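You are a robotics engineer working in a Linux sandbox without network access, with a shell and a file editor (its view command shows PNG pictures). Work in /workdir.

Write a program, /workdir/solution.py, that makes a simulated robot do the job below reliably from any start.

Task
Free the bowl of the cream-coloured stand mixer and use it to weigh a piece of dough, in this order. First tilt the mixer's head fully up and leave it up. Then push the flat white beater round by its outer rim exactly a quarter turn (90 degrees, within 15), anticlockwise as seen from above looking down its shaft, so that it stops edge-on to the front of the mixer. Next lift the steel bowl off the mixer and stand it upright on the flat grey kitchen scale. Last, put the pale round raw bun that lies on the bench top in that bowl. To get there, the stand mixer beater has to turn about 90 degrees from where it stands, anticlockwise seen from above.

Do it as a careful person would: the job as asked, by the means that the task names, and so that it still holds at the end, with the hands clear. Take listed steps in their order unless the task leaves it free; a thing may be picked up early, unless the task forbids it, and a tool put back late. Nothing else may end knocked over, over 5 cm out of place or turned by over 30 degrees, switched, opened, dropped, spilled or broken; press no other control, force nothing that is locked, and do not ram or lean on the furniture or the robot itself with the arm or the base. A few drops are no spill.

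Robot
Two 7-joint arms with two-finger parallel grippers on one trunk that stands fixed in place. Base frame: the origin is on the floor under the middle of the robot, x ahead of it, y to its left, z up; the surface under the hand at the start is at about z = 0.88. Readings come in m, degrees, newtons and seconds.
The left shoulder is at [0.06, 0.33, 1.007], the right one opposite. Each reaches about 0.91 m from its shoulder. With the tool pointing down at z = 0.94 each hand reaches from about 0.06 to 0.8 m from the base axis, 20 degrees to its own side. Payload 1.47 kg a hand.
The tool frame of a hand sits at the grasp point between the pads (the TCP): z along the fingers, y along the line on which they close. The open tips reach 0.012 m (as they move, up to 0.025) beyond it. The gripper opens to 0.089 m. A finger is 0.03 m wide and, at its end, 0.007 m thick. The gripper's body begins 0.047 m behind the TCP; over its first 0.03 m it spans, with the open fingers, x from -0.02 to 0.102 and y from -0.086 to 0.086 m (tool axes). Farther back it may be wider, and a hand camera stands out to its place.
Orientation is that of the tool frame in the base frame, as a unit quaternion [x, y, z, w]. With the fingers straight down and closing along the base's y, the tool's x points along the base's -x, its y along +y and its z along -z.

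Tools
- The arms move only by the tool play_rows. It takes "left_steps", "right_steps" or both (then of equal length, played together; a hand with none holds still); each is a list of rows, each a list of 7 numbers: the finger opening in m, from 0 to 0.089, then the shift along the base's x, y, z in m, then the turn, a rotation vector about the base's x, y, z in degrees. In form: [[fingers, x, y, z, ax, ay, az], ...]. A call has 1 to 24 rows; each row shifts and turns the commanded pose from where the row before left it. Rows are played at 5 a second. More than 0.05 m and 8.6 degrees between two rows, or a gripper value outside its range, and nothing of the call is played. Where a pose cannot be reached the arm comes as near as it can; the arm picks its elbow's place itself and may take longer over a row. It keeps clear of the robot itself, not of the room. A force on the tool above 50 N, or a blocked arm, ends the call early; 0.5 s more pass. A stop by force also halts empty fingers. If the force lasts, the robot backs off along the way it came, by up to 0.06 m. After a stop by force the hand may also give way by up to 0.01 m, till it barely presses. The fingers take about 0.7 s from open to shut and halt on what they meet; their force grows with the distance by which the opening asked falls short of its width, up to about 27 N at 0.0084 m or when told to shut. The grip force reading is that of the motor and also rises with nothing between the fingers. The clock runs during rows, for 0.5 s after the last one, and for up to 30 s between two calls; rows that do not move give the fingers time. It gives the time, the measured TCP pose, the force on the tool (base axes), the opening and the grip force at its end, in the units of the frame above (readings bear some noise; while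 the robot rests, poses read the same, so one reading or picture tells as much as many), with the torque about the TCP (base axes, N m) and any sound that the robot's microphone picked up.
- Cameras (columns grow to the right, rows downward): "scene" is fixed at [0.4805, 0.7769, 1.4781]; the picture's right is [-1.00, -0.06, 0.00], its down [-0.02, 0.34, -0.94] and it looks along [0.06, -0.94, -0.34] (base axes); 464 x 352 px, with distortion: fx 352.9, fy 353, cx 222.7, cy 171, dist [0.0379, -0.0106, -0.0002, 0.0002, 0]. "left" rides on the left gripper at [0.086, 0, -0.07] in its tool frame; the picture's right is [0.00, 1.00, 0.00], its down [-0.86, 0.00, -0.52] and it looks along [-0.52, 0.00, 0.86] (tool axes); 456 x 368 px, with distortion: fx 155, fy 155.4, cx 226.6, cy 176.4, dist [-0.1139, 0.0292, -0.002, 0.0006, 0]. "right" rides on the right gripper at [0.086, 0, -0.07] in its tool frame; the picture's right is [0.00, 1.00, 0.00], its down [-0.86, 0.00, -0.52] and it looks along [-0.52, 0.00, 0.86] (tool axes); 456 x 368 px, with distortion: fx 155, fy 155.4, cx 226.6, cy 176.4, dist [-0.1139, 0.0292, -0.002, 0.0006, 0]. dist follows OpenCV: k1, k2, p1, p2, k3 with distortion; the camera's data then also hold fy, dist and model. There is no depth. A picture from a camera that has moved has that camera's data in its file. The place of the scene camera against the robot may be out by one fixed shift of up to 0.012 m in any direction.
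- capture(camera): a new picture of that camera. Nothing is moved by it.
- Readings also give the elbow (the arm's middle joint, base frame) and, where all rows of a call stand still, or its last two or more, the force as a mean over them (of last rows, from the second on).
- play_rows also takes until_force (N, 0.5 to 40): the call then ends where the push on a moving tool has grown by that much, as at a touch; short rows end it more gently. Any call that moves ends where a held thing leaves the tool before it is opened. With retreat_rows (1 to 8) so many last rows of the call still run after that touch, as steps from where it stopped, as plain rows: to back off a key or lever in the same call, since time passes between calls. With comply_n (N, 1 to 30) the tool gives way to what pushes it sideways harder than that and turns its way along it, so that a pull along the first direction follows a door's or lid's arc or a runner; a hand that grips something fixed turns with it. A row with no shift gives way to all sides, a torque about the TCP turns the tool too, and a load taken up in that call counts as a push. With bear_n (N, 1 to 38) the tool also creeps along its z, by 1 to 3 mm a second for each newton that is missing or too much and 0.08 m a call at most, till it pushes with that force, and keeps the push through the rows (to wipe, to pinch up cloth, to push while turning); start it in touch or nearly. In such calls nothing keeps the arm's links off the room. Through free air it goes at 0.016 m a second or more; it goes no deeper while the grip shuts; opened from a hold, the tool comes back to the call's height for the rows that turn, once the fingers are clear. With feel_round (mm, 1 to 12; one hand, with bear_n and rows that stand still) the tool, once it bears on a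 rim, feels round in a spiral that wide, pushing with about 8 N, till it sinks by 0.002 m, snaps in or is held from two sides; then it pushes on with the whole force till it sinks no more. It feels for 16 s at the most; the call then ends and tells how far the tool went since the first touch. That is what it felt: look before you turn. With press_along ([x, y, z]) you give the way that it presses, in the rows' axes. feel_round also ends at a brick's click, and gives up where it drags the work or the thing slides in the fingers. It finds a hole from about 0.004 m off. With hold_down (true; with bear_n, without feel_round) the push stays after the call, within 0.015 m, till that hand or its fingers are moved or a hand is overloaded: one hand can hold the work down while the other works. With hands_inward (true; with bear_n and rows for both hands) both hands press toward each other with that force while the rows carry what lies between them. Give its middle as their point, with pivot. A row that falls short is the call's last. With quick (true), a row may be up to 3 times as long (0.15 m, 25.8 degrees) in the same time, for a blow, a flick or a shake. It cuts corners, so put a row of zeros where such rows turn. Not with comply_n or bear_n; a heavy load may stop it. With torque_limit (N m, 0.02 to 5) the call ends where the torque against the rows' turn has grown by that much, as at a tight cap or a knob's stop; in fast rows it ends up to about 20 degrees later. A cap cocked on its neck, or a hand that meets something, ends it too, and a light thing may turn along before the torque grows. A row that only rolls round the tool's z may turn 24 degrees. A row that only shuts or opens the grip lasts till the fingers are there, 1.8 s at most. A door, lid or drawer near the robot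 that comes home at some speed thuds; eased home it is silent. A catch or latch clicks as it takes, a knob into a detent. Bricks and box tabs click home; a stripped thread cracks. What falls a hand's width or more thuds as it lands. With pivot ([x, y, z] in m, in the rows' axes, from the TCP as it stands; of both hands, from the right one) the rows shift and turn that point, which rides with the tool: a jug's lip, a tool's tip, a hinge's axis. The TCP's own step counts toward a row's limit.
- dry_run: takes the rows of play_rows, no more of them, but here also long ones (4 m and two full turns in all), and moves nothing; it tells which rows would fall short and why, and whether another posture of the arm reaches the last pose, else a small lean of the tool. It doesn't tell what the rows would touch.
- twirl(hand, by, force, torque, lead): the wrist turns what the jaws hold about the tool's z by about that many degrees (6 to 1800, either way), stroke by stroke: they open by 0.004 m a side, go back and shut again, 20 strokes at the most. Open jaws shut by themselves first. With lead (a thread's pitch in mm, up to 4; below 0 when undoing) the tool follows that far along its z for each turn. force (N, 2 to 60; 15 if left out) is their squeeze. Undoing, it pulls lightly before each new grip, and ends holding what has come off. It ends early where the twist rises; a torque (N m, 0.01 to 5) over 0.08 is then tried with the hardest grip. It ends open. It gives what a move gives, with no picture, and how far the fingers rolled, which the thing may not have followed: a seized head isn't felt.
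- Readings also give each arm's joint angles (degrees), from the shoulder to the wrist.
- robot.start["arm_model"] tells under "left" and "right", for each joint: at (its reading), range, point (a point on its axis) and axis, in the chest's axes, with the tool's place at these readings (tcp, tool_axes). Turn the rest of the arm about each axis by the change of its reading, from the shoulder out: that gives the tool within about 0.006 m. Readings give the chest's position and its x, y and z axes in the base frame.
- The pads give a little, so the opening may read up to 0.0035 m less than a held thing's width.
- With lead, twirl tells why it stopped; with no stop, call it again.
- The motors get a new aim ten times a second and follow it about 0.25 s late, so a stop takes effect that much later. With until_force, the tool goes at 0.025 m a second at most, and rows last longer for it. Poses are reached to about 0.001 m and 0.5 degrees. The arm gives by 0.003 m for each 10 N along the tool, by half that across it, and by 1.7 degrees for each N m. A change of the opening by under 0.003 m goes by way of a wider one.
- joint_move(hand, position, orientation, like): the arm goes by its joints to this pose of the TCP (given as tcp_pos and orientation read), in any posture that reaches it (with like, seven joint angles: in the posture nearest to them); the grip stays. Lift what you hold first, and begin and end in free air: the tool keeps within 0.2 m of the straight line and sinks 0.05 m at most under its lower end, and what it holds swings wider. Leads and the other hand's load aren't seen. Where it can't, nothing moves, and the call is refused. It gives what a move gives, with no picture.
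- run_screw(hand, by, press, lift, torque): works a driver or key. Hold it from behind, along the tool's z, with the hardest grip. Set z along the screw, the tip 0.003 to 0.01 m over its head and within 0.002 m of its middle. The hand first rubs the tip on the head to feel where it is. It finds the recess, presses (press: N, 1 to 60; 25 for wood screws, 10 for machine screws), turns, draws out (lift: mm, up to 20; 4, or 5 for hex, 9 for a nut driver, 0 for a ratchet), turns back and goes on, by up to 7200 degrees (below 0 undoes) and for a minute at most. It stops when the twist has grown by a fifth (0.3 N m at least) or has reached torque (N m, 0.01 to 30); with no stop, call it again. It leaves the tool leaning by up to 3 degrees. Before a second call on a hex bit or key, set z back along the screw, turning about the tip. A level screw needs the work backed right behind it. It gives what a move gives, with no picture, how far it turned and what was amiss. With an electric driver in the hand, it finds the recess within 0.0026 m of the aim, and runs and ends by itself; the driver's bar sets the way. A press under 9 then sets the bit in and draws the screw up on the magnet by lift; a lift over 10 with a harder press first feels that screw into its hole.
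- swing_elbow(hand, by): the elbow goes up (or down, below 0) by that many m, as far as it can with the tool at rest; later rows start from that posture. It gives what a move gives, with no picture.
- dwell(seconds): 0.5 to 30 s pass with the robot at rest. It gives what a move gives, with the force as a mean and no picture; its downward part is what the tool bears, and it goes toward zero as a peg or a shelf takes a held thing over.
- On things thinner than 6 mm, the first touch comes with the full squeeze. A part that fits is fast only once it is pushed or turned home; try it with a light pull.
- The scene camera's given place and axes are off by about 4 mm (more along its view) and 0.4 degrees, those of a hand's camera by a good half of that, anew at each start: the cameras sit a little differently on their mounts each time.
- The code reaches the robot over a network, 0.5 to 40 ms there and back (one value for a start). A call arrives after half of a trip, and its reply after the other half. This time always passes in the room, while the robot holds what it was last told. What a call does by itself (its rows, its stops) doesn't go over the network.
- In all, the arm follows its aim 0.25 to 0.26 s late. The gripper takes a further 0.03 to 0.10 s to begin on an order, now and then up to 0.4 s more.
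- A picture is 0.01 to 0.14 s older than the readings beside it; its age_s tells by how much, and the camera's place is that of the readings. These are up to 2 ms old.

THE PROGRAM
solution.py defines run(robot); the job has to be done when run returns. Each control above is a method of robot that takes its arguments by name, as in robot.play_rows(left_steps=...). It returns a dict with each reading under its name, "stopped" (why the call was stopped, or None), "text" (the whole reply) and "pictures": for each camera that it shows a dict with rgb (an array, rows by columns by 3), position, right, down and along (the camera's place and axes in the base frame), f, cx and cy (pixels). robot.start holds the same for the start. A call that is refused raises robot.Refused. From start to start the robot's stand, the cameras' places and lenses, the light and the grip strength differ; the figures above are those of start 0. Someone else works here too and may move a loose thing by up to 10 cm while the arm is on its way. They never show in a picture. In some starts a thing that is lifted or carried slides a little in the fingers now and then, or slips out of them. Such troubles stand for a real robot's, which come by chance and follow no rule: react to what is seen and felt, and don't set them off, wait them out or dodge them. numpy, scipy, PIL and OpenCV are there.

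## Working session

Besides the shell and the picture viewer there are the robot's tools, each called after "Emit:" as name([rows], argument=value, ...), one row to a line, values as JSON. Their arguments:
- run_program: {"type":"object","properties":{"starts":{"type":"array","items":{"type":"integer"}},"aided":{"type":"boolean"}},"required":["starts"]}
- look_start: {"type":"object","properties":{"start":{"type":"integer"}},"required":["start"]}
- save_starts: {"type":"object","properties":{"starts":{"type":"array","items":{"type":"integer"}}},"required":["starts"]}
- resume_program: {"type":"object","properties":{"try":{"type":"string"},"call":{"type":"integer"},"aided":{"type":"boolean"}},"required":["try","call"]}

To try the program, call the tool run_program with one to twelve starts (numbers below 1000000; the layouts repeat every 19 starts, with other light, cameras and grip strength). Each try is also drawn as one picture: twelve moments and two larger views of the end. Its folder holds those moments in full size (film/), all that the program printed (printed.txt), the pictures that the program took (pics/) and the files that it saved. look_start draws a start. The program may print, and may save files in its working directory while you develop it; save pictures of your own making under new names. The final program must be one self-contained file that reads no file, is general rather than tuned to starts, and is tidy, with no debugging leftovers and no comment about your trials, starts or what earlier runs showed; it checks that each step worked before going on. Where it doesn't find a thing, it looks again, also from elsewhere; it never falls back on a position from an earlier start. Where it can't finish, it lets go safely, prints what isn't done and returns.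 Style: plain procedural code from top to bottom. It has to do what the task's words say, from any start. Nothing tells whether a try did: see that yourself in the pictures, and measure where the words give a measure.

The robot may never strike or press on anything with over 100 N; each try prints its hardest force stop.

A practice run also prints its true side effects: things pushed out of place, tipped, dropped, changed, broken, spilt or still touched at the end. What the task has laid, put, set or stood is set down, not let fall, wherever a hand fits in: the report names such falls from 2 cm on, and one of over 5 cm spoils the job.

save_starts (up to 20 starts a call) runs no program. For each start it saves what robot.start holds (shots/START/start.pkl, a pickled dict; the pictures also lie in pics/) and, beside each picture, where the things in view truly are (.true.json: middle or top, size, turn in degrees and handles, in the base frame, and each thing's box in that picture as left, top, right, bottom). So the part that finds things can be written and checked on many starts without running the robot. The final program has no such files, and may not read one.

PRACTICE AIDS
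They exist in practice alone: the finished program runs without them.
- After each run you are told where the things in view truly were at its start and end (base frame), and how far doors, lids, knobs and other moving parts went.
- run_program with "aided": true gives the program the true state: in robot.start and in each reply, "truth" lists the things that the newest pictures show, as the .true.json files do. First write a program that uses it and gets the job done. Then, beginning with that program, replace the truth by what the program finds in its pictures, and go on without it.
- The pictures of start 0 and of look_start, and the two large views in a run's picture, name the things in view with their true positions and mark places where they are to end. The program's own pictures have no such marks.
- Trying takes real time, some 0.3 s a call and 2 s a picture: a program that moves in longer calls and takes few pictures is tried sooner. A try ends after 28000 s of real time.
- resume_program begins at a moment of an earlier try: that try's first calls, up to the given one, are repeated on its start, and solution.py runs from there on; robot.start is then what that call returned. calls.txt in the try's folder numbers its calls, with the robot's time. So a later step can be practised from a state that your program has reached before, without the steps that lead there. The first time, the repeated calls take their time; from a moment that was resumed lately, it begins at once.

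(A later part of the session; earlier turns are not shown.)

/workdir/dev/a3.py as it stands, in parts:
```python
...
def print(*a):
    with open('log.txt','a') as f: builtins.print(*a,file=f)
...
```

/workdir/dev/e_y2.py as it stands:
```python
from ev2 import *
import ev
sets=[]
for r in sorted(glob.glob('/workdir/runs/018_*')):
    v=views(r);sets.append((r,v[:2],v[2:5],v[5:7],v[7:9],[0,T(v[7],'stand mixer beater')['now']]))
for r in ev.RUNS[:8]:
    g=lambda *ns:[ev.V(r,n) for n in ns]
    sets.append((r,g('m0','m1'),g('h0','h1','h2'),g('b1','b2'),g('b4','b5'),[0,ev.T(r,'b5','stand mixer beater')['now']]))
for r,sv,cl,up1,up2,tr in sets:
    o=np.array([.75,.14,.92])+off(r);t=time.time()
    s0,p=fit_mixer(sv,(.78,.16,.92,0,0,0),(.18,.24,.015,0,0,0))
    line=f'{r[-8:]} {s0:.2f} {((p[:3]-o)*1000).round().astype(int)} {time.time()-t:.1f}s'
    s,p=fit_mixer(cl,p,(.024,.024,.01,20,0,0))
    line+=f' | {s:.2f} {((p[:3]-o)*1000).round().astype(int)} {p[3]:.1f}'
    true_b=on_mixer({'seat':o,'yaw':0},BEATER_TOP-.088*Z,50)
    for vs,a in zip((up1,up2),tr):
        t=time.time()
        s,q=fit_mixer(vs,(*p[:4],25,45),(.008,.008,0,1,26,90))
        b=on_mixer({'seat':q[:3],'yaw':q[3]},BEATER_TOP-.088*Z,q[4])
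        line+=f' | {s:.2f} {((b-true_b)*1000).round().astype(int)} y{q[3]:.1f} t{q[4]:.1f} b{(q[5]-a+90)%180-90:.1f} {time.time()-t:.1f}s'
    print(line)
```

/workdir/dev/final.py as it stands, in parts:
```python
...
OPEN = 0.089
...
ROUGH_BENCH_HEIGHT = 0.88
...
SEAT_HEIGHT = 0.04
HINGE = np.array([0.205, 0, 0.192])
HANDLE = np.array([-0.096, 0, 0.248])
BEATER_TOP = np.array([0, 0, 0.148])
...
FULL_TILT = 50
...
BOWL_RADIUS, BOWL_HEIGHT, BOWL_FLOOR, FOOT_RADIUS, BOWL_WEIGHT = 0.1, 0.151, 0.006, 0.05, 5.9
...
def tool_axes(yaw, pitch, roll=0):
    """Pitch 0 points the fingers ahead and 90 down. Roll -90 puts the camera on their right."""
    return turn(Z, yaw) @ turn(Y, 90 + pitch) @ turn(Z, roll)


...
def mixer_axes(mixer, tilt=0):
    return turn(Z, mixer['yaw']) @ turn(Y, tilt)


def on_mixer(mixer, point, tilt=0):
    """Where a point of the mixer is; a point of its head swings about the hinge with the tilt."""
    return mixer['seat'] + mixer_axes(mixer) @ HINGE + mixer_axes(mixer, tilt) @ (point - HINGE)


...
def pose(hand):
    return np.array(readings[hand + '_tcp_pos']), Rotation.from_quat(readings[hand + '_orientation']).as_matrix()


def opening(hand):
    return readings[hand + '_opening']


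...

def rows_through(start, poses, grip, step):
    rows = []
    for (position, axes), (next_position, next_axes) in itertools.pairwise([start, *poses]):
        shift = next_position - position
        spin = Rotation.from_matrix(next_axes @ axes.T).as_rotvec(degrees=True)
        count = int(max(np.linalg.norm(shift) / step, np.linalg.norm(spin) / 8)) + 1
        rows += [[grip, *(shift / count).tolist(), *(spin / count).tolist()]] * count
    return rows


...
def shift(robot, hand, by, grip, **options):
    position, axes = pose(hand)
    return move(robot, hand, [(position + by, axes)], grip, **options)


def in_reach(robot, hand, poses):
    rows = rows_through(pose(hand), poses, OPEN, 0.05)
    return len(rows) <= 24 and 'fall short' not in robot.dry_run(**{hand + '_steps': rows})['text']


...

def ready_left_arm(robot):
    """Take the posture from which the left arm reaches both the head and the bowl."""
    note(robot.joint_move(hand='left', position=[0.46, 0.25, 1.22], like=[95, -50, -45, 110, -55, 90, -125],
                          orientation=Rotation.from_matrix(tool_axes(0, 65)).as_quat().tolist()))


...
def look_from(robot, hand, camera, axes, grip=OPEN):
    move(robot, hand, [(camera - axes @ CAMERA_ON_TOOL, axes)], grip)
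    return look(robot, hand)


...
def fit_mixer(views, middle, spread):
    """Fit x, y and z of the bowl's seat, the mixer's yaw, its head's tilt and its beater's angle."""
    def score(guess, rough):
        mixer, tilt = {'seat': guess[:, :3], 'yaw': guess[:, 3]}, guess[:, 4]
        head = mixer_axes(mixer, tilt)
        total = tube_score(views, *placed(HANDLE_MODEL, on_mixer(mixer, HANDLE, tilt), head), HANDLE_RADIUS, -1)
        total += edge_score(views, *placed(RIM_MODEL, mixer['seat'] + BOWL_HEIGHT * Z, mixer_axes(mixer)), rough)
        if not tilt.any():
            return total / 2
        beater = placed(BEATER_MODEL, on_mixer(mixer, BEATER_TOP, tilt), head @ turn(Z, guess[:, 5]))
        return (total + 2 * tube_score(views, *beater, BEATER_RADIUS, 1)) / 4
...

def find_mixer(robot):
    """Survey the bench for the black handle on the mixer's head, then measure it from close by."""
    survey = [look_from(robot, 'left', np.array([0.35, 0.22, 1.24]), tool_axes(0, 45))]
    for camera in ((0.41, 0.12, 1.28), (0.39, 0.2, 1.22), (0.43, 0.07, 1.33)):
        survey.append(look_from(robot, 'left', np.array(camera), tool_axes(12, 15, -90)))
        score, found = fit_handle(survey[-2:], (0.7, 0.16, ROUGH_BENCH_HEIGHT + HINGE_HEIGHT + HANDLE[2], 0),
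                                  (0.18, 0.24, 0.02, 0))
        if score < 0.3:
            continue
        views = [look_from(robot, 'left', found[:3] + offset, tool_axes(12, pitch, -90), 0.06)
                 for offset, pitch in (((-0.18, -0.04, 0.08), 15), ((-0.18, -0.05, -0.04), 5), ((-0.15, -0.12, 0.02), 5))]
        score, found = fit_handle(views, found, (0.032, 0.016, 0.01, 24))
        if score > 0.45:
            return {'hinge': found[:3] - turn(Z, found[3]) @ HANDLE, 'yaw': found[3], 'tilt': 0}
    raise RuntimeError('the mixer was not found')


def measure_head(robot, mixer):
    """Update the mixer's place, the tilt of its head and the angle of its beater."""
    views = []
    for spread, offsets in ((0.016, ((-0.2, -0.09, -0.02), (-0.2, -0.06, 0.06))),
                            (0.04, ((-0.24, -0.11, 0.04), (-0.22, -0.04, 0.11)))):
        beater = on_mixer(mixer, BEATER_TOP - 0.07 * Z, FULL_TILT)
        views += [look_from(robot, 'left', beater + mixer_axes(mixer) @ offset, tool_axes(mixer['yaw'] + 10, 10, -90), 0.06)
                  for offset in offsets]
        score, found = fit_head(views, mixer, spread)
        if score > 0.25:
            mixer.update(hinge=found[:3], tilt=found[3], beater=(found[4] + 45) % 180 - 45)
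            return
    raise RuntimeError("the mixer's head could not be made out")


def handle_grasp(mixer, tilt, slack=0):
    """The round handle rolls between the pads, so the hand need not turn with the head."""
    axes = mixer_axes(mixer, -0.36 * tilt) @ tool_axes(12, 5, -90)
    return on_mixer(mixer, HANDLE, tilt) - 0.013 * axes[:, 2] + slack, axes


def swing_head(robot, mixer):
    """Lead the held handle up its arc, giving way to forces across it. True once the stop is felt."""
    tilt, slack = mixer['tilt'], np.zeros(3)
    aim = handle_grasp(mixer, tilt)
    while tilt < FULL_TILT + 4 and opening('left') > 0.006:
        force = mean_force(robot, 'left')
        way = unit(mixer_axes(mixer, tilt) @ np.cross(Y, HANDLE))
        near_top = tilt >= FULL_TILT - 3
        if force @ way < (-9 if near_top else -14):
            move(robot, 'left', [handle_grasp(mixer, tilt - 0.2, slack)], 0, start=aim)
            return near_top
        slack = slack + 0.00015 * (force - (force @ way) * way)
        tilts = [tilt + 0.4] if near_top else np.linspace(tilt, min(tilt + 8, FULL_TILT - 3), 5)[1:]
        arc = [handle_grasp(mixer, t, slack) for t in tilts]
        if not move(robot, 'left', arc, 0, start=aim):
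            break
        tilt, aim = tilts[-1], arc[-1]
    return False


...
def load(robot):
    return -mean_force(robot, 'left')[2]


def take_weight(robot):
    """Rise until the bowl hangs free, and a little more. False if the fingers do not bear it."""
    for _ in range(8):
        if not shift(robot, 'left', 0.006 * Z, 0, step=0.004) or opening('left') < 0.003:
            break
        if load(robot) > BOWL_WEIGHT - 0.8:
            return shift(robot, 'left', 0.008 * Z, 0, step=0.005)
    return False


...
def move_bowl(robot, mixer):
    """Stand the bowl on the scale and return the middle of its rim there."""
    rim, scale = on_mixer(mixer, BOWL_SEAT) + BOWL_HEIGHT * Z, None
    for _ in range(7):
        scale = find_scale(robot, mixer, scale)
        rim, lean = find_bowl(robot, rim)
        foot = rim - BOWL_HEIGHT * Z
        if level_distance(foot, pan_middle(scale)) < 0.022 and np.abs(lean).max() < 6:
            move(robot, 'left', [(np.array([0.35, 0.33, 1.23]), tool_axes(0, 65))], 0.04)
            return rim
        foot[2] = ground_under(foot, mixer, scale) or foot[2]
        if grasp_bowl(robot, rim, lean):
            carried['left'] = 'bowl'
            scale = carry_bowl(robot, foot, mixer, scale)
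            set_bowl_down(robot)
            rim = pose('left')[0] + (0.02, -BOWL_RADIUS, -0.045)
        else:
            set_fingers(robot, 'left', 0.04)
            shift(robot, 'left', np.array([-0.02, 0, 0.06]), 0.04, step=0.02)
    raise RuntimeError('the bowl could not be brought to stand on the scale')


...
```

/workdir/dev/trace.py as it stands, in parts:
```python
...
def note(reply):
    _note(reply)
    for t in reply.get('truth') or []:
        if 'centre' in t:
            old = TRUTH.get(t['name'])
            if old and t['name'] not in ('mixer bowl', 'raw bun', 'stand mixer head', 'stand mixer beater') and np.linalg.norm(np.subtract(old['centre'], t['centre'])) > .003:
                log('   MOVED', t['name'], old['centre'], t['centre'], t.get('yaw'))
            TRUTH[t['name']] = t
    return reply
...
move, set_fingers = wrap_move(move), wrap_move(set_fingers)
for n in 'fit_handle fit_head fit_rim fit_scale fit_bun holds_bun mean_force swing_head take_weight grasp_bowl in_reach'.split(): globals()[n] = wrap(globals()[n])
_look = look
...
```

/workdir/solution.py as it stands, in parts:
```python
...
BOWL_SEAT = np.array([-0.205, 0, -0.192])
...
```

```bash
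cd /workdir; cut -c1-230 runs/018_start0/log.txt | grep -v MOVED | head -170
```

```text
  find_mixer move l t 2.7 [0.46  0.219 1.252] F [0.1, 0.1, 0.5] op 0.0889 0.0 [86, -51, -29, 119, -62, 82, -124]  | -0.0 0.0 [[0.75, 0.122, 0.996], 0, -90.0] [0.45, -0.2, 0.904]
  look 00_find_mixer
  find_mixer move l t 6.0 [0.46  0.218 1.261] F [-0.3, 0.3, 0.7] op 0.0889 0.1 [66, -50, -17, 138, -86, 67, -7]  | -0.0 0.0 [[0.75, 0.122, 0.996], 0, -90.0] [0.45, -0.2, 0.904]
  look 01_find_mixer
* find_mixer fit_handle 1.1s (0.84, array([0.6727, 0.1395, 1.1566, 0.    ]))
  find_mixer move l t 8.4 [0.54  0.197 1.219] F [-0.5, -0.7, 0.1] op 0.0598 0.0 [68, -35, -29, 132, -95, 57, 2]  | -0.0 0.0 [[0.75, 0.122, 0.996], 0, -90.0] [0.45, -0.2, 0.904]
  look 02_find_mixer
  find_mixer move l t 9.8 [0.545 0.19  1.109] F [-0.7, -0.5, 0.4] op 0.0598 0.0 [67, -26, -32, 145, -120, 60, 34]  | -0.0 0.0 [[0.75, 0.122, 0.996], 0, -90.0] [0.45, -0.2, 0.904]
  look 03_find_mixer
  find_mixer move l t 11.2 [0.57  0.116 1.172] F [0.3, 0.5, 0.6] op 0.0598 0.1 [71, -15, -29, 129, -108, 59, 26]  | -0.0 0.0 [[0.75, 0.122, 0.996], 0, -90.0] [0.45, -0.2, 0.904]
  look 04_find_mixer
* find_mixer fit_handle 0.4s (0.87, array([ 0.6572,  0.1375,  1.166 , -2.4375]))
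  raise_head move l t 12.6 [0.587 0.126 1.172] F [0.2, -0.1, -0.6] op 0.04 0.0 [69, -16, -32, 128, -112, 53, 27]  | -0.0 0.0 [[0.75, 0.122, 0.996], 0, -90.0] [0.45, -0.2, 0.904]
  raise_head move l t 15.7 [0.644 0.136 1.167] F [-0.2, 1.1, -0.2] op 0.04 0.0 [66, -5, -37, 119, -114, 43, 32]  | -0.0 0.0 [[0.75, 0.122, 0.996], 0, -90.0] [0.45, -0.2, 0.904]
  raise_head set_fingers l t 17.4 [0.644 0.136 1.169] F [2.3, 0.0, 3.2] op 0.0109 27.1 [66, -5, -37, 119, -114, 43, 32]  | -0.0 -0.0 [[0.75, 0.122, 0.996], 0, -90.0] [0.45, -0.2, 0.904]
* swing_head mean_force 0.0s [ 3.2 -0.1  3.3]
  swing_head move l t 19.9 [0.653 0.136 1.202] F [-5.9, 1.8, -5.8] op 0.0109 26.5 [65, -5, -37, 115, -114, 42, 29]  | 6.4 0.0 [[0.75, 0.122, 0.996], 0, -90.0] [0.45, -0.2, 0.904]
* swing_head mean_force 0.0s [-4.4  1.7 -6.7]
  swing_head move l t 22.4 [0.669 0.136 1.241] F [-4.8, 2.5, -5.8] op 0.0109 27.3 [64, -3, -38, 109, -114, 39, 28]  | 14.4 0.0 [[0.75, 0.122, 0.996], 0, -90.0] [0.45, -0.2, 0.904]
* swing_head mean_force 0.0s [-3.9  2.8 -6. ]
  swing_head move l t 24.9 [0.691 0.136 1.278] F [-4.6, 4.9, -3.7] op 0.0109 27.0 [62, 2, -38, 101, -113, 36, 27]  | 22.6 0.0 [[0.75, 0.122, 0.996], 0, -90.0] [0.45, -0.2, 0.904]
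* swing_head mean_force 0.0s [-4.9  3.8 -4.6]
  swing_head move l t 27.4 [0.718 0.136 1.312] F [-6.8, 3.7, -2.5] op 0.0111 26.8 [64, 9, -46, 92, -111, 30, 28]  | 30.6 0.0 [[0.75, 0.122, 0.996], 0, -90.0] [0.45, -0.2, 0.904]
* swing_head mean_force 0.0s [-4.4  3.3 -2.8]
  swing_head move l t 30.0 [0.749 0.136 1.342] F [-5.1, 2.8, -2.9] op 0.0111 26.6 [57, 17, -46, 80, -107, 24, 30]  | 38.5 0.0 [[0.75, 0.122, 0.996], 0, -90.0] [0.45, -0.2, 0.904]
* swing_head mean_force 0.0s [-5.2  2.3 -1.9]
  swing_head move l t 32.5 [0.78  0.136 1.364] F [-4.1, 3.5, -2.7] op 0.0117 27.2 [49, 25, -45, 68, -100, 19, 27]  | 45.6 0.0 [[0.75, 0.122, 0.996], 0, -90.0] [0.45, -0.2, 0.904]
* swing_head mean_force 0.0s [-3.4  4.4 -1.8]
  swing_head move l t 34.4 [0.781 0.136 1.365] F [-4.3, 3.9, -2.0] op 0.0117 27.1 [49, 26, -45, 68, -100, 19, 27]  | 45.9 0.0 [[0.75, 0.122, 0.996], 0, -90.0] [0.45, -0.2, 0.904]
* swing_head mean_force 0.0s [-3.3  3.1 -1.9]
  swing_head move l t 36.3 [0.783 0.136 1.367] F [-2.4, 3.4, -1.5] op 0.0117 27.1 [48, 26, -45, 67, -99, 19, 26]  | 46.3 0.0 [[0.75, 0.122, 0.996], 0, -90.0] [0.45, -0.2, 0.904]
* swing_head mean_force 0.0s [-2.1  2.6 -2.3]
  swing_head move l t 38.2 [0.785 0.136 1.368] F [-3.5, 2.8, -1.6] op 0.0117 26.9 [48, 27, -44, 66, -98, 19, 26]  | 46.7 0.0 [[0.75, 0.122, 0.996], 0, -90.0] [0.45, -0.2, 0.904]
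* swing_head mean_force 0.0s [-1.4  3.  -1.2]
  swing_head move l t 40.2 [0.786 0.136 1.369] F [-3.0, 1.3, -1.5] op 0.0111 26.9 [47, 27, -44, 66, -98, 18, 26]  | 47.0 0.0 [[0.75, 0.122, 0.996], 0, -90.0] [0.45, -0.2, 0.904]
* swing_head mean_force 0.0s [-2.1  2.6 -0.9]
  swing_head move l t 42.1 [0.789 0.136 1.37 ] F [-2.3, 2.0, -1.7] op 0.0111 26.9 [46, 28, -44, 65, -98, 18, 26]  | 47.5 0.0 [[0.75, 0.122, 0.996], 0, -90.0] [0.45, -0.2, 0.904]
* swing_head mean_force 0.0s [-1.1  2.2 -0.5]
  swing_head move l t 44.0 [0.791 0.136 1.371] F [-2.3, 2.3, -0.4] op 0.0114 27.5 [46, 28, -44, 64, -97, 18, 26]  | 48.0 0.0 [[0.75, 0.122, 0.996], 0, -90.0] [0.45, -0.2, 0.904]
* swing_head mean_force 0.0s [-0.8  2.5 -1.2]
  swing_head move l t 45.9 [0.793 0.136 1.373] F [-0.5, 2.7, -1.3] op 0.0114 26.9 [45, 29, -44, 63, -96, 18, 25]  | 48.5 0.0 [[0.75, 0.122, 0.996], 0, -90.0] [0.45, -0.2, 0.904]
* swing_head mean_force 0.0s [ 0.2  3.  -0.7]
  swing_head move l t 47.9 [0.795 0.136 1.374] F [-0.3, 2.7, -1.1] op 0.0114 26.7 [44, 29, -43, 62, -95, 17, 24]  | 49.0 0.0 [[0.75, 0.122, 0.996], 0, -90.0] [0.45, -0.2, 0.904]
* swing_head mean_force 0.0s [ 1.5  2.8 -0.6]
  swing_head move l t 49.8 [0.797 0.136 1.375] F [-0.8, 1.4, -2.9] op 0.0114 26.9 [44, 30, -44, 61, -96, 18, 26]  | 49.2 0.0 [[0.75, 0.122, 0.996], 0, -90.0] [0.45, -0.2, 0.904]
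* swing_head mean_force 0.0s [ 0.3  0.3 -1.8]
  swing_head move l t 51.7 [0.798 0.136 1.376] F [-1.8, 0.2, -3.2] op 0.0114 26.5 [44, 30, -43, 61, -95, 17, 25]  | 49.6 0.0 [[0.75, 0.122, 0.996], 0, -90.0] [0.45, -0.2, 0.904]
* swing_head mean_force 0.0s [-0.7 -0.6 -2.2]
  swing_head move l t 53.6 [0.8   0.136 1.377] F [-2.4, 1.0, -3.0] op 0.0114 27.2 [43, 31, -43, 60, -94, 18, 24]  | 50.0 0.0 [[0.75, 0.122, 0.996], 0, -90.0] [0.45, -0.2, 0.904]
* swing_head mean_force 0.0s [-3.1  2.9 -3.6]
  swing_head move l t 55.5 [0.8   0.136 1.377] F [-9.8, 2.4, -6.2] op 0.0114 27.1 [43, 31, -43, 60, -95, 18, 26]  | 50.0 0.0 [[0.75, 0.122, 0.996], 0, -90.0] [0.45, -0.2, 0.904]
* swing_head mean_force 0.0s [-8.5  3.3 -5.1]
  swing_head move l t 57.5 [0.8   0.136 1.377] F [-5.3, 1.5, -4.4] op 0.0114 26.8 [44, 31, -43, 60, -95, 18, 26]  | 50.0 0.0 [[0.75, 0.122, 0.996], 0, -90.0] [0.45, -0.2, 0.904]
* raise_head swing_head 0.1s True
  raise_head set_fingers l t 59.4 [0.8   0.136 1.377] F [-1.5, 0.7, 2.4] op 0.0243 0.0 [44, 31, -44, 60, -96, 18, 26]  | 50.0 0.0 [[0.75, 0.122, 0.996], 0, -90.0] [0.45, -0.2, 0.904]
  raise_head move l t 60.9 [0.745 0.125 1.363] F [1.1, -0.3, -0.1] op 0.0243 0.0 [58, 18, -46, 78, -109, 27, 34]  | 50.0 0.0 [[0.75, 0.122, 0.996], 0, -90.0] [0.45, -0.2, 0.904]
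  measure_head move l t 63.0 [0.591 0.149 1.161] F [0.4, 0.3, -0.5] op 0.0595 0.1 [70, -19, -37, 130, -111, 47, 23]  | 50.0 0.0 [[0.75, 0.122, 0.996], 0, -90.0] [0.45, -0.2, 0.904]
  look 05_measure_head
  measure_head move l t 64.3 [0.595 0.177 1.242] F [-1.3, -0.5, -0.8] op 0.0595 0.0 [70, -25, -37, 123, -102, 45, 6]  | 50.0 0.0 [[0.75, 0.122, 0.996], 0, -90.0] [0.45, -0.2, 0.904]
  look 06_measure_head
* measure_head fit_head 2.1s (0.87, array([ 0.9557,  0.1312,  1.11  , 49.8047,  1.4062]))
  turn_beater move l t 67.8 [0.649 0.2   1.148] F [-0.6, -0.4, 0.2] op 0.0 21.5 [73, -13, -54, 127, -144, 39, 49]  | 50.0 0.0 [[0.75, 0.122, 0.996], 0, -90.0] [0.45, -0.2, 0.904]
  turn_beater move l t 71.4 [0.724 0.201 1.149] F [0.2, -0.9, 0.2] op 0.0 21.5 [67, 12, -57, 107, -151, 24, 73]  | 50.0 0.0 [[0.75, 0.122, 0.996], 0, -90.0] [0.45, -0.2, 0.904]
  turn_beater move l t 77.6 [0.682 0.161 1.219] F [0.2, -1.2, -0.5] op 0.0 22.1 [73, -4, -54, 110, -130, 28, 41]  | 49.9 87.4 [[0.75, 0.122, 0.996], 0, -90.0] [0.45, -0.2, 0.904]
  turn_beater move l t 78.8 [0.681 0.176 1.219] F [0.4, 1.0, 0.2] op 0.0 22.3 [78, -6, -59, 111, -132, 28, 40]  | 49.9 87.4 [[0.75, 0.122, 0.996], 0, -90.0] [0.45, -0.2, 0.904]
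  turn_beater move l t 80.5 [0.592 0.175 1.219] F [1.2, -0.4, -0.3] op 0.0 22.0 [71, -28, -41, 130, -128, 44, 25]  | 49.9 87.4 [[0.75, 0.122, 0.996], 0, -90.0] [0.45, -0.2, 0.904]
  measure_head move l t 81.6 [0.59  0.153 1.161] F [0.6, 0.0, 0.4] op 0.06 0.0 [74, -21, -40, 130, -112, 48, 22]  | 49.9 87.4 [[0.75, 0.122, 0.996], 0, -90.0] [0.45, -0.2, 0.904]
  look 07_measure_head
  measure_head move l t 82.9 [0.591 0.184 1.243] F [0.9, 1.1, -0.2] op 0.06 0.0 [72, -28, -38, 124, -104, 47, 6]  | 49.9 87.4 [[0.75, 0.122, 0.996], 0, -90.0] [0.45, -0.2, 0.904]
  look 08_measure_head
* measure_head fit_head 2.2s (0.7, array([ 0.956 ,  0.1309,  1.11  , 49.7656, 89.0625]))
  turn_beater move l t 86.7 [0.46  0.267 1.26 ] F [0.4, 0.3, -0.2] op 0.0399 0.0 [60, -60, -21, 145, -94, 59, -10]  | 49.9 87.4 [[0.75, 0.122, 0.996], 0, -90.0] [0.45, -0.2, 0.904]
  find_scale move r t 91.6 [ 0.456 -0.239  1.146] F [1.1, -0.1, 0.0] op 0.0887 0.0 [68, -18, -44, 100, -13, 94, -156]  | 49.9 87.4 [[0.75, 0.122, 0.996], 0, -90.0] [0.45, -0.2, 0.904]
  look 09_find_scale
* find_scale fit_scale 1.4s (0.74, array([ 0.4409,  0.0116,  0.896 , -0.25  ]))
  find_bowl move l t 94.7 [0.629 0.17  1.202] F [0.4, 1.2, 0.7] op 0.0399 0.0 [137, -20, -101, 78, -33, 77, -147]  | 49.9 87.4 [[0.75, 0.122, 0.996], 0, -90.0] [0.45, -0.2, 0.904]
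  look 10_find_bowl
  find_bowl move l t 96.2 [0.668 0.239 1.163] F [-0.6, -0.8, -0.5] op 0.0399 0.1 [131, -24, -103, 81, -34, 70, -152]  | 49.9 87.4 [[0.75, 0.122, 0.996], 0, -90.0] [0.45, -0.2, 0.904]
  look 11_find_bowl
* find_bowl fit_rim 1.2s (0.64, array([0.7521, 0.1422, 1.0658, 0.625 , 0.9375]))
  grasp_bowl move l t 98.7 [0.736 0.239 1.101] F [0.5, -0.2, -0.2] op 0.0399 0.1 [147, -37, -114, 72, -46, 69, -150]  | 49.9 87.4 [[0.75, 0.122, 0.996], 0, -90.0] [0.45, -0.2, 0.904]
  grasp_bowl move l t 101.9 [0.752 0.237 1.042] F [0.0, -0.6, 0.7] op 0.0399 0.1 [148, -41, -117, 76, -49, 62, -148]  | 49.9 87.4 [[0.75, 0.122, 0.996], 0, -90.0] [0.45, -0.2, 0.904]
  grasp_bowl set_fingers l t 103.6 [0.752 0.237 1.042] F [0.3, -0.9, -0.2] op 0.0068 27.3 [148, -41, -117, 76, -49, 62, -148]  | 49.9 87.4 [[0.756, 0.123, 0.996], 0, -87.0] [0.45, -0.2, 0.904]
* move_bowl grasp_bowl 0.0s True
  take_weight move l t 104.7 [0.752 0.238 1.046] F [0.0, 0.2, -5.1] op 0.0068 26.6 [148, -41, -117, 75, -50, 63, -148]  | 49.9 87.4 [[0.756, 0.125, 0.996], 1, -87.0] [0.45, -0.2, 0.904]
* take_weight mean_force 0.0s [ 0.1 -0.7 -6.1]
  take_weight move l t 106.8 [0.753 0.238 1.056] F [-0.1, -0.4, -6.1] op 0.0068 26.8 [148, -41, -116, 74, -49, 64, -149]  | 49.9 87.4 [[0.756, 0.124, 1.008], 1, -87.0] [0.45, -0.2, 0.904]
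* carry_bowl take_weight 0.0s True
  carry_bowl move l t 111.2 [0.663 0.242 1.056] F [0.2, -0.2, -5.3] op 0.0068 26.4 [123, -25, -101, 100, -39, 54, -147]  | 49.9 87.4 [[0.666, 0.129, 1.007], 1, -87.0] [0.45, -0.2, 0.904]
* carry_bowl mean_force 0.0s [-0.8 -0.2 -6.2]
  carry_bowl move l t 116.2 [0.579 0.246 1.056] F [-0.2, -0.5, -4.4] op 0.0068 27.0 [85, -23, -65, 118, -37, 52, -145]  | 49.9 87.4 [[0.582, 0.132, 1.007], 1, -87.0] [0.45, -0.2, 0.904]
* carry_bowl mean_force 0.0s [ 0.4 -0.1 -6. ]
  carry_bowl move l t 118.8 [0.58  0.246 1.034] F [0.0, 0.3, -6.5] op 0.0068 27.3 [86, -22, -68, 121, -37, 48, -144]  | 49.9 87.4 [[0.583, 0.132, 0.985], 1, -87.0] [0.45, -0.2, 0.904]
* carry_bowl mean_force 0.0s [-0.2  0.2 -6.2]
  carry_bowl move l t 124.2 [0.521 0.178 1.035] F [0.0, 0.2, -6.1] op 0.0068 26.9 [81, -26, -52, 127, -41, 52, -131]  | 49.9 87.4 [[0.524, 0.065, 0.986], 1, -87.0] [0.45, -0.2, 0.904]
* carry_bowl mean_force 0.0s [ 0.3 -0.4 -6.1]
  find_scale move r t 126.3 [ 0.418 -0.23   1.147] F [-0.2, 1.0, 0.6] op 0.0887 0.0 [66, -25, -37, 106, -15, 95, -149]  | 49.9 87.4 [[0.524, 0.065, 0.986], 1, -87.0] [0.45, -0.2, 0.904]
  look 12_find_scale
* find_scale fit_scale 0.3s (0.71, array([ 0.4406,  0.0119,  0.896 , -0.25  ]))
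  carry_bowl move l t 130.9 [0.461 0.11  1.034] F [1.0, 1.0, -6.5] op 0.0068 27.2 [82, -26, -41, 130, -40, 56, -120]  | 49.9 87.4 [[0.463, -0.004, 0.985], 1, -87.0] [0.45, -0.2, 0.904]
* carry_bowl mean_force 0.0s [ 0.1  0.2 -6.2]
  find_scale move r t 132.8 [ 0.417 -0.227  1.146] F [-0.8, 0.4, 0.0] op 0.0887 0.1 [67, -25, -37, 106, -15, 95, -149]  | 49.9 87.4 [[0.463, -0.004, 0.985], 1, -87.0] [0.45, -0.2, 0.904]
  look 13_find_scale
* find_scale fit_scale 0.3s (0.59, array([ 0.4403,  0.0094,  0.896 , -1.5   ]))
  carry_bowl move l t 134.1 [0.459 0.104 1.033] F [0.2, 0.2, -5.7] op 0.0068 26.8 [83, -25, -41, 130, -40, 56, -119]  | 49.9 87.4 [[0.462, -0.009, 0.984], 1, -87.0] [0.45, -0.2, 0.904]
* carry_bowl mean_force 0.0s [-0.1 -1.2 -5.5]
  find_scale move r t 136.0 [ 0.416 -0.23   1.146] F [-0.6, 0.4, 1.0] op 0.0887 0.1 [66, -26, -37, 106, -15, 95, -149]  | 49.9 87.4 [[0.462, -0.009, 0.984], 1, -87.0] [0.45, -0.2, 0.904]
  look 14_find_scale
* find_scale fit_scale 0.3s (0.65, array([ 0.4406,  0.0103,  0.896 , -1.    ]))
* set_bowl_down mean_force 0.0s [-0.9  1.  -6.6]
  set_bowl_down move l t 140.0 [0.459 0.104 1.02 ] F [-0.8, 0.6, -2.9] op 0.0068 27.7 [82, -25, -42, 132, -41, 53, -118] STOP stopped in row 11 (left hand): the force on the tool changed by as muc | 49.9 87.4 [[0.463, -0.01, 0.973
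* set_bowl_down mean_force 0.0s [-1.  -0.5 -4.8]
  set_bowl_down move l t 142.3 [0.458 0.105 1.02 ] F [0.5, 0.8, -3.4] op 0.0064 27.2 [82, -25, -41, 132, -41, 53, -118] STOP stopped in row 4 (left hand): the force on the tool changed by as much | 49.9 87.4 [[0.462, -0.01, 0.973]
* set_bowl_down mean_force 0.0s [-0.4  0.9 -3.2]
  set_bowl_down move l t 144.5 [0.459 0.104 1.02 ] F [-0.1, -0.1, -3.7] op 0.0064 27.4 [82, -25, -41, 132, -41, 53, -118] STOP stopped in row 3 (left hand): the force on the tool changed by as much | 49.9 87.4 [[0.463, -0.01, 0.97
* set_bowl_down mean_force 0.0s [-1.  -0.3 -4.5]
  set_bowl_down move l t 146.6 [0.458 0.105 1.02 ] F [0.0, 0.5, -3.3] op 0.0064 26.8 [82, -25, -41, 132, -41, 53, -118] STOP stopped in row 3 (left hand): the force on the tool changed by as much | 49.9 87.4 [[0.462, -0.01, 0.973]
* set_bowl_down mean_force 0.0s [-1.1  0.7 -3.4]
  set_bowl_down move l t 148.8 [0.458 0.105 1.02 ] F [0.1, -1.8, -4.9] op 0.0064 27.0 [81, -25, -41, 133, -41, 53, -119] STOP stopped in row 4 (left hand): the force on the tool changed by as much | 49.9 87.4 [[0.462, -0.009, 0.97
* set_bowl_down mean_force 0.0s [ 0.7 -0.9 -2.5]
  set_bowl_down move l t 151.0 [0.459 0.105 1.02 ] F [-0.8, -0.3, -3.9] op 0.0064 26.7 [81, -25, -41, 132, -41, 53, -119] STOP stopped in row 3 (left hand): the force on the tool changed by as much | 49.9 87.4 [[0.462, -0.009, 0.9
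* set_bowl_down mean_force 0.0s [ 0.2  0.4 -4.9]
  set_bowl_down move l t 153.3 [0.459 0.105 1.02 ] F [-0.1, -0.2, -3.9] op 0.0064 26.9 [81, -25, -41, 132, -41, 53, -119] STOP stopped in row 4 (left hand): the force on the tool changed by as much | 49.9 87.4 [[0.462, -0.009, 0.9
* set_bowl_down mean_force 0.0s [-0.4  0.7 -3.8]
  set_bowl_down move l t 155.5 [0.46  0.105 1.02 ] F [-0.6, 0.1, -4.4] op 0.0064 26.5 [81, -24, -41, 132, -41, 53, -119] STOP stopped in row 4 (left hand): the force on the tool changed by as much | 49.9 87.4 [[0.463, -0.01, 0.973
  set_bowl_down set_fingers l t 157.2 [0.46  0.104 1.02 ] F [-0.6, 0.3, -0.4] op 0.0402 0.0 [81, -24, -41, 132, -40, 53, -119]  | 49.9 87.4 [[0.463, -0.01, 0.973], 0, -87.0] [0.45, -0.2, 0.904]
  set_bowl_down move l t 158.8 [0.439 0.106 1.09 ] F [0.2, 0.1, 0.2] op 0.0402 0.1 [80, -29, -34, 126, -38, 66, -121]  | 49.9 87.4 [[0.463, -0.01, 0.973], 0, -87.0] [0.45, -0.2, 0.904]
  find_scale move r t 159.7 [ 0.416 -0.23   1.146] F [-0.5, -0.3, -0.3] op 0.0887 0.0 [66, -26, -37, 106, -15, 95, -149]  | 49.9 87.4 [[0.463, -0.01, 0.973], 0, -87.0] [0.45, -0.2, 0.904]
  look 15_find_scale
* find_scale fit_scale 0.4s (0.61, array([ 0.4403,  0.0109,  0.896 , -0.5   ]))
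  find_bowl move l t 161.4 [0.408 0.059 1.178] F [-0.6, 0.1, -0.7] op 0.0402 0.1 [84, -23, -28, 108, -32, 80, -120]  | 49.9 87.4 [[0.463, -0.01, 0.973], 0, -87.0] [0.45, -0.2, 0.904]
  look 16_find_bowl
  find_bowl move l t 162.5 [0.406 0.104 1.138] F [0.5, -0.7, -0.4] op 0.0402 0.0 [81, -32, -28, 121, -36, 75, -119]  | 49.9 87.4 [[0.463, -0.01, 0.973], 0, -87.0] [0.45, -0.2, 0.904]
  look 17_find_bowl
* find_bowl fit_rim 1.1s (0.66, array([ 0.4629,  0.0081,  1.043 ,  1.875 , -1.25  ]))
  move_bowl move l t 165.8 [0.349 0.332 1.229] F [0.3, 0.2, 0.7] op 0.0402 0.1 [70, -61, -21, 117, -40, 102, -139]  | 49.9 87.4 [[0.463, -0.01, 0.973], 0, -87.0] [0.45, -0.2, 0.904]
  find_bun move r t 166.7 [ 0.435 -0.24   1.158] F [-0.3, -0.3, 0.6] op 0.0887 0.1 [67, -22, -40, 101, -14, 96, -153]  | 49.9 87.4 [[0.463, -0.01, 0.973], 0, -87.0] [0.45, -0.2, 0.904]
  look 18_find_bun
* find_bun fit_bun 0.1s (0.98, array([ 0.4498, -0.1985,  0.9025]))
* bun_grasp_axes in_reach 0.0s True
  pick_bun move r t 169.1 [ 0.45  -0.199  1.104] F [-0.3, 0.3, -0.2] op 0.0887 0.0 [125, -62, -55, 102, -52, 114, -175]  | 49.9 87.4 [[0.463, -0.01, 0.973], 0, -87.0] [0.45, -0.2, 0.904]
  pick_bun move r t 174.6 [ 0.45  -0.198  0.982] F [-0.8, -0.5, -0.8] op 0.0887 0.0 [120, -73, -63, 121, -61, 103, -172]  | 49.9 87.4 [[0.463, -0.01, 0.973], 0, -87.0] [0.45, -0.2, 0.904]
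  look 19_pick_bun
* pick_bun fit_bun 0.0s (0.9, array([ 0.449 , -0.1965,  0.9025]))
  pick_bun move r t 176.7 [ 0.45  -0.197  0.946] F [0.7, -0.4, -0.1] op 0.0887 0.0 [119, -76, -66, 125, -65, 100, -171]  | 49.9 87.4 [[0.463, -0.01, 0.973], 0, -87.0] [0.45, -0.2, 0.904]
  look 20_pick_bun
* pick_bun fit_bun 0.0s (0.88, array([ 0.4485, -0.1973,  0.9025]))
  pick_bun move r t 179.1 [ 0.448 -0.196  0.905] F [0.6, -1.0, -0.2] op 0.0887 0.1 [118, -78, -71, 128, -69, 96, -171]  | 49.9 87.4 [[0.463, -0.01, 0.973], 0, -87.0] [0.45, -0.2, 0.904]
  pick_bun set_fingers r t 180.8 [ 0.448 -0.196  0.906] F [0.4, -0.6, 1.3] op 0.055 2.7 [118, -78, -71, 128, -69, 96, -171]  | 49.9 87.4 [[0.463, -0.01, 0.973], 0, -87.0] [0.447, -0.199, 0.904]
  pick_bun move r t 182.1 [ 0.447 -0.196  0.936] F [-0.4, -0.3, -1.3] op 0.0547 2.0 [118, -76, -68, 126, -65, 99, -171]  | 49.9 87.4 [[0.463, -0.01, 0.973], 0, -87.0] [0.446, -0.198, 0.933]
  look 21_holds_bun
* pick_bun holds_bun 0.0s True
  pick_bun move r t 184.3 [ 0.45  -0.199  1.104] F [0.3, -0.2, -0.3] op 0.0547 1.3 [125, -63, -54, 103, -52, 114, -175]  | 49.9 87.4 [[0.463, -0.01, 0.973], 0, -87.0] [0.449, -0.202, 1.1]
  look 22_holds_bun
* pick_bun holds_bun 0.0s True
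  look_into_bowl move r t 186.8 [ 0.477 -0.046  1.163] F [0.2, 0.4, -0.8] op 0.0547 1.8 [158, -36, -86, 70, -38, 108, -111]  | 49.9 87.4 [[0.463, -0.01, 0.973], 0, -87.0] [0.475, -0.046, 1.158]
  look 23_look_into_bowl
* look_into_bowl fit_rim 0.1s (0.61, array([0.4654, 0.0128, 1.043 , 0.    , 0.    ]))
* look_into_bowl fit_bun 0.0s (0.54, array([0.4596, 0.008 , 0.9225]))
  look 24_holds_bun
* move_bun holds_bun 0.0s True
  lay_bun move r t 188.4 [0.468 0.011 1.103] F [-0.5, -0.4, 0.3] op 0.0547 1.4 [162, -38, -93, 76, -33, 98, -83]  | 49.9 87.4 [[0.463, -0.01, 0.973], 0, -87.0] [0.465, 0.013, 1.098]
  lay_bun move r t 196.3 [0.467 0.012 0.93 ] F [0.1, -0.7, 1.0] op 0.0547 1.6 [154, -51, -97, 99, -37, 76, -81] STOP stopped in row 19 (right hand): the force on the tool changed by as mu | 49.9 87.4 [[0.463, -0.01, 0.973], 0, -87
  look 25_holds_bun
* lay_bun holds_bun 0.0s True
  lay_bun set_fingers r t 198.1 [0.467 0.012 0.93 ] F [-0.3, 1.2, 0.7] op 0.0766 0.0 [154, -51, -97, 99, -37, 76, -81]  | 49.9 87.4 [[0.468, -0.006, 0.973], 0, -87.0] [0.466, 0.019, 0.928]
  lay_bun move r t 201.4 [0.469 0.011 1.103] F [-0.4, 0.4, -0.1] op 0.0766 0.1 [163, -39, -93, 76, -34, 98, -83]  | 49.9 87.4 [[0.468, -0.006, 0.973], 0, -87.0] [0.466, 0.019, 0.928]
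  look_into_bowl move r t 202.9 [ 0.48  -0.043  1.163] F [-0.2, 0.3, 0.1] op 0.0885 0.0 [159, -37, -86, 69, -39, 109, -111]  | 49.9 87.4 [[0.468, -0.006, 0.973], 0, -87.0] [0.466, 0.019, 0.928]
  look 26_look_into_bowl
* look_into_bowl fit_rim 0.1s (0.68, array([0.4707, 0.0159, 1.043 , 0.    , 0.    ]))
```

```bash
cd /workdir; sed -n 374,400p dev/final.py; cd dev; python e_y2.py
```

```text
def raise_head(robot):
    mixer = find_mixer(robot)
    for _ in range(3):
        position, axes = handle_grasp(mixer, mixer['tilt'])
        move(robot, 'left', [(position - 0.06 * axes[:, 2], axes)], 0.04)
        held = move(robot, 'left', [(position, axes)], 0.04, step=0.02, touch=6)
        if held:
            set_fingers(robot, 'left', 0)
            held = 0.007 < opening('left') < 0.017
        at_stop = held and swing_head(robot, mixer)
        set_fingers(robot, 'left', 0.025)
        shift(robot, 'left', -0.06 * pose('left')[1][:, 2], 0.025, step=0.02)
        if not held and mixer['tilt'] < 3:
            mixer = find_mixer(robot)
            continue
        measure_head(robot, mixer)
        if at_stop and mixer['tilt'] > FULL_TILT - 3:
            return mixer
    raise RuntimeError('the head would not go up and stay there')


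# ---------------------------------------------------------------- the beater

def rim_push(mixer, angle, sense):
    """Pose of the shut fingers behind the beater's outer rim, for a turn in that sense (1 or -1)."""
    cos, sin = np.cos(np.radians(angle)), np.sin(np.radians(angle))
    rim = on_mixer(mixer, BEATER_TOP + (-0.05 * sin, 0.05 * cos, -0.088), mixer['tilt'])
8_start0 0.62 [11  1 -9] 2.9s | 0.65 [ 6  0 -2] 1.8 | 0.84 [ 1 -1 -2] y0.0 t50.0 b0.3 3.4s | 0.68 [ 1  0 -2] y-0.6 t50.0 b0.1 3.9s
8_start1 0.55 [ 8  1 -3] 2.9s | 0.67 [ 3  0 -1] 0.9 | 0.77 [-2  1 -1] y-0.6 t50.1 b0.9 3.7s | 0.63 [-2  1 -1] y0.0 t50.1 b-0.2 3.5s
8_start2 0.55 [13  0 -7] 3.0s | 0.66 [ 4  0 -1] 1.2 | 0.78 [0 2 0] y-1.4 t50.2 b1.6 3.8s | 0.62 [1 2 0] y-1.2 t50.1 b0.5 3.3s
3_start0 0.40 [ 5  0 -6] 3.1s | 0.56 [ 4 -2 -3] -1.9 | 0.74 [ 2 -1 -2] y-0.2 t50.3 b0.9 3.9s | 0.53 [ 2 -2 -1] y1.2 t50.5 b-0.5 4.1s
_start10 0.36 [14 -4 -5] 3.2s | 0.55 [ 3 -4  1] -1.4 | 0.71 [-1 -3  1] y-0.1 t50.1 b0.9 4.1s | 0.53 [ 0 -3  2] y0.1 t50.4 b-0.4 3.9s
_start11 0.58 [ 8 -2 -6] 3.0s | 0.57 [ 3 -4 -2] -2.2 | 0.73 [-1 -4 -1] y-0.5 t50.1 b0.6 3.9s | 0.54 [ 0 -4  0] y-0.4 t50.4 b-0.2 4.7s
_start12 0.36 [-5 -2  1] 2.9s | 0.56 [-1 -4  0] -1.4 | 0.73 [-5 -2  0] y-0.1 t50.0 b0.3 4.0s | 0.54 [-4 -3  1] y0.9 t50.4 b-0.1 3.6s
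_start13 0.41 [ 9 -1 -2] 2.9s | 0.57 [3 2 0] -0.9 | 0.72 [-1 -1  0] y1.2 t50.0 b0.0 3.7s | 0.51 [3 1 1] y0.8 t50.3 b-0.8 4.3s
3_start2 0.56 [10  1 -6] 3.2s | 0.56 [3 2 0] -1.0 | 0.72 [1 1 0] y0.1 t50.0 b0.6 3.5s | 0.51 [1 1 1] y0.2 t50.3 b-0.5 3.8s
3_start3 0.34 [-2  1  4] 3.4s | 0.57 [3 3 3] 0.2 | 0.71 [0 3 3] y-0.5 t50.0 b1.2 3.9s | 0.50 [-1  3  4] y0.1 t50.3 b0.7 3.8s
3_start4 0.38 [-2 -2 -2] 3.2s | 0.55 [-3 -4 -4] -2.2 | 0.71 [-4 -2 -3] y0.2 t50.2 b0.6 3.9s | 0.52 [-3 -2 -1] y0.4 t50.6 b0.1 4.2s
```

```bash
cd /workdir/dev; cp final.py final_old.py; python - <<'EOF'
s=open('final.py').read()
def rep(a,b):
    global s
    assert s.count(a)==1,(s.count(a),a)
    s=s.replace(a,b)
def between(a,b,new):
    global s
    i=s.index(a);j=s.index(b,i)
    s=s[:i]+new+s[j:]

between('def find_mixer(robot):','def handle_grasp(','''def find_mixer(robot):
    """Survey the bench for the mixer's black handle and its bowl, then measure them from close by."""
    survey = [look_from(robot, 'left', np.array([0.35, 0.22, 1.24]), tool_axes(0, 45))]
    for camera in ((0.41, 0.12, 1.28), (0.39, 0.2, 1.22), (0.43, 0.07, 1.33)):
        survey.append(look_from(robot, 'left', np.array(camera), tool_axes(12, 15, -90)))
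        score, found = fit_mixer(survey[-2:], (0.78, 0.16, ROUGH_BENCH_HEIGHT + SEAT_HEIGHT, 0, 0, 0),
                                 (0.18, 0.24, 0.015, 0, 0, 0))
        if score < 0.3:
            continue
        views = [look_from(robot, 'left', found[:3] + HANDLE + offset, tool_axes(12, pitch, -90), 0.06)
                 for offset, pitch in (((-0.18, -0.04, 0.08), 15), ((-0.18, -0.05, -0.04), 5), ((-0.15, -0.12, 0.02), 5))]
        score, found = fit_mixer(views, found, (0.024, 0.024, 0.01, 20, 0, 0))
        if score > 0.42:
            return {'seat': found[:3], 'yaw': found[3], 'tilt': 0}
    raise RuntimeError('the mixer was not found')


def measure_head(robot, mixer):
    """Update the mixer's place, the tilt of its head and the angle of its beater."""
    beater = on_mixer(mixer, BEATER_TOP - 0.07 * Z, FULL_TILT)
    views = []
    for spread, offsets in ((0.008, ((-0.2, -0.09, -0.02), (-0.2, -0.06, 0.06))),
                            (0.024, ((-0.24, -0.11, 0.04), (-0.22, -0.04, 0.11)))):
        views += [look_from(robot, 'left', beater + mixer_axes(mixer) @ offset, tool_axes(mixer['yaw'] + 10, 10, -90), 0.06)
                  for offset in offsets]
        score, found = fit_mixer(views, (*mixer['seat'], mixer['yaw'], FULL_TILT / 2, 45),
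                                 (spread, spread, 0, 1, FULL_TILT / 2 + 1, 90))
        if score > 0.3:
            mixer.update(seat=found[:3], yaw=found[3], tilt=found[4], beater=(found[5] + 45) % 180 - 45)
            return
    raise RuntimeError("the mixer's head could not be made out")


''')
rep("np.cross(Y, HANDLE))","np.cross(Y, HANDLE - HINGE))")
rep("on_mixer(mixer, BOWL_SEAT) + BOWL_HEIGHT * Z","mixer['seat'] + BOWL_HEIGHT * Z")
rep("def rows_through(start, poses, grip, step):","def rows_through(start, poses, grip, step, twist=8):")
rep("np.linalg.norm(spin) / 8)","np.linalg.norm(spin) / twist)")
rep('''    rows = rows_through(pose(hand), poses, OPEN, 0.05)
    return len(rows) <= 24 and 'fall short' not in robot.dry_run(**{hand + '_steps': rows})['text']
''','''    rows = rows_through(pose(hand), poses, OPEN, 0.15, 45)
    return 'fall short' not in robot.dry_run(**{hand + '_steps': rows})['text']
''')
rep('''def ready_left_arm(robot):''','''def right_yaw():
    """Yaw of the upright right hand, counted within the range through which its wrist turns."""
    closing = pose('right')[1][:, 1]
    return (np.degrees(np.arctan2(-closing[0], closing[1])) - 35) % 360 - 325


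def wound_to(position, yaw):
    """Poses that lead the upright right hand there, turning the way round that its wrist allows."""
    return [((pose('right')[0] + position) / 2, tool_axes((right_yaw() + yaw) / 2, 90)), (position, tool_axes(yaw, 90))]


def ready_left_arm(robot):''')
rep('''    for _ in range(8):
        weight = load(robot)
        if weight < 0.5 or opening('left') < 0.003:
            break
        shift(robot, 'left', -0.04 * Z, 0, step=0.002, touch=weight + 2)
''','''    if load(robot) > BOWL_WEIGHT - 1.2:
        shift(robot, 'left', -0.06 * Z, 0, step=0.003, touch=3)
    for _ in range(14):
        if load(robot) < 0.8:
            break
        shift(robot, 'left', -0.0015 * Z, 0)
''')
open('final.py','w').write(s)
EOF
grep -n "HINGE_HEIGHT\|BOWL_SEAT\|fit_handle\|fit_head" final.py; sed -i "s/fit_handle fit_head/fit_mixer/; s/'stand mixer beater') and/'stand mixer beater', 'speed dial') and 'dial' not in t['name'] and/" trace.py; grep -n MOVED /workdir/runs/018_start0/log.txt | head -3; python - <<'EOF'
import json,glob
for s in (0,1,2):
    for t in json.load(open(glob.glob(f'/workdir/shots/{s}/pics/*scene.true.json')[0])):
        print(s,{k:v for k,v in t.items() if k not in('box',)})
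EOF
```

```text
17:   MOVED stand mixer speed dial [0.905, 0.067, 1.168] [0.912, 0.067, 1.173] None
20:   MOVED stand mixer speed dial [0.912, 0.067, 1.173] [0.92, 0.067, 1.179] None
23:   MOVED stand mixer speed dial [0.921, 0.067, 1.179] [0.93, 0.067, 1.183] NoneTraceback (most recent call last):
  File "<stdin>", line 4, in <module>
AttributeError: 'str' object has no attribute 'items'
```

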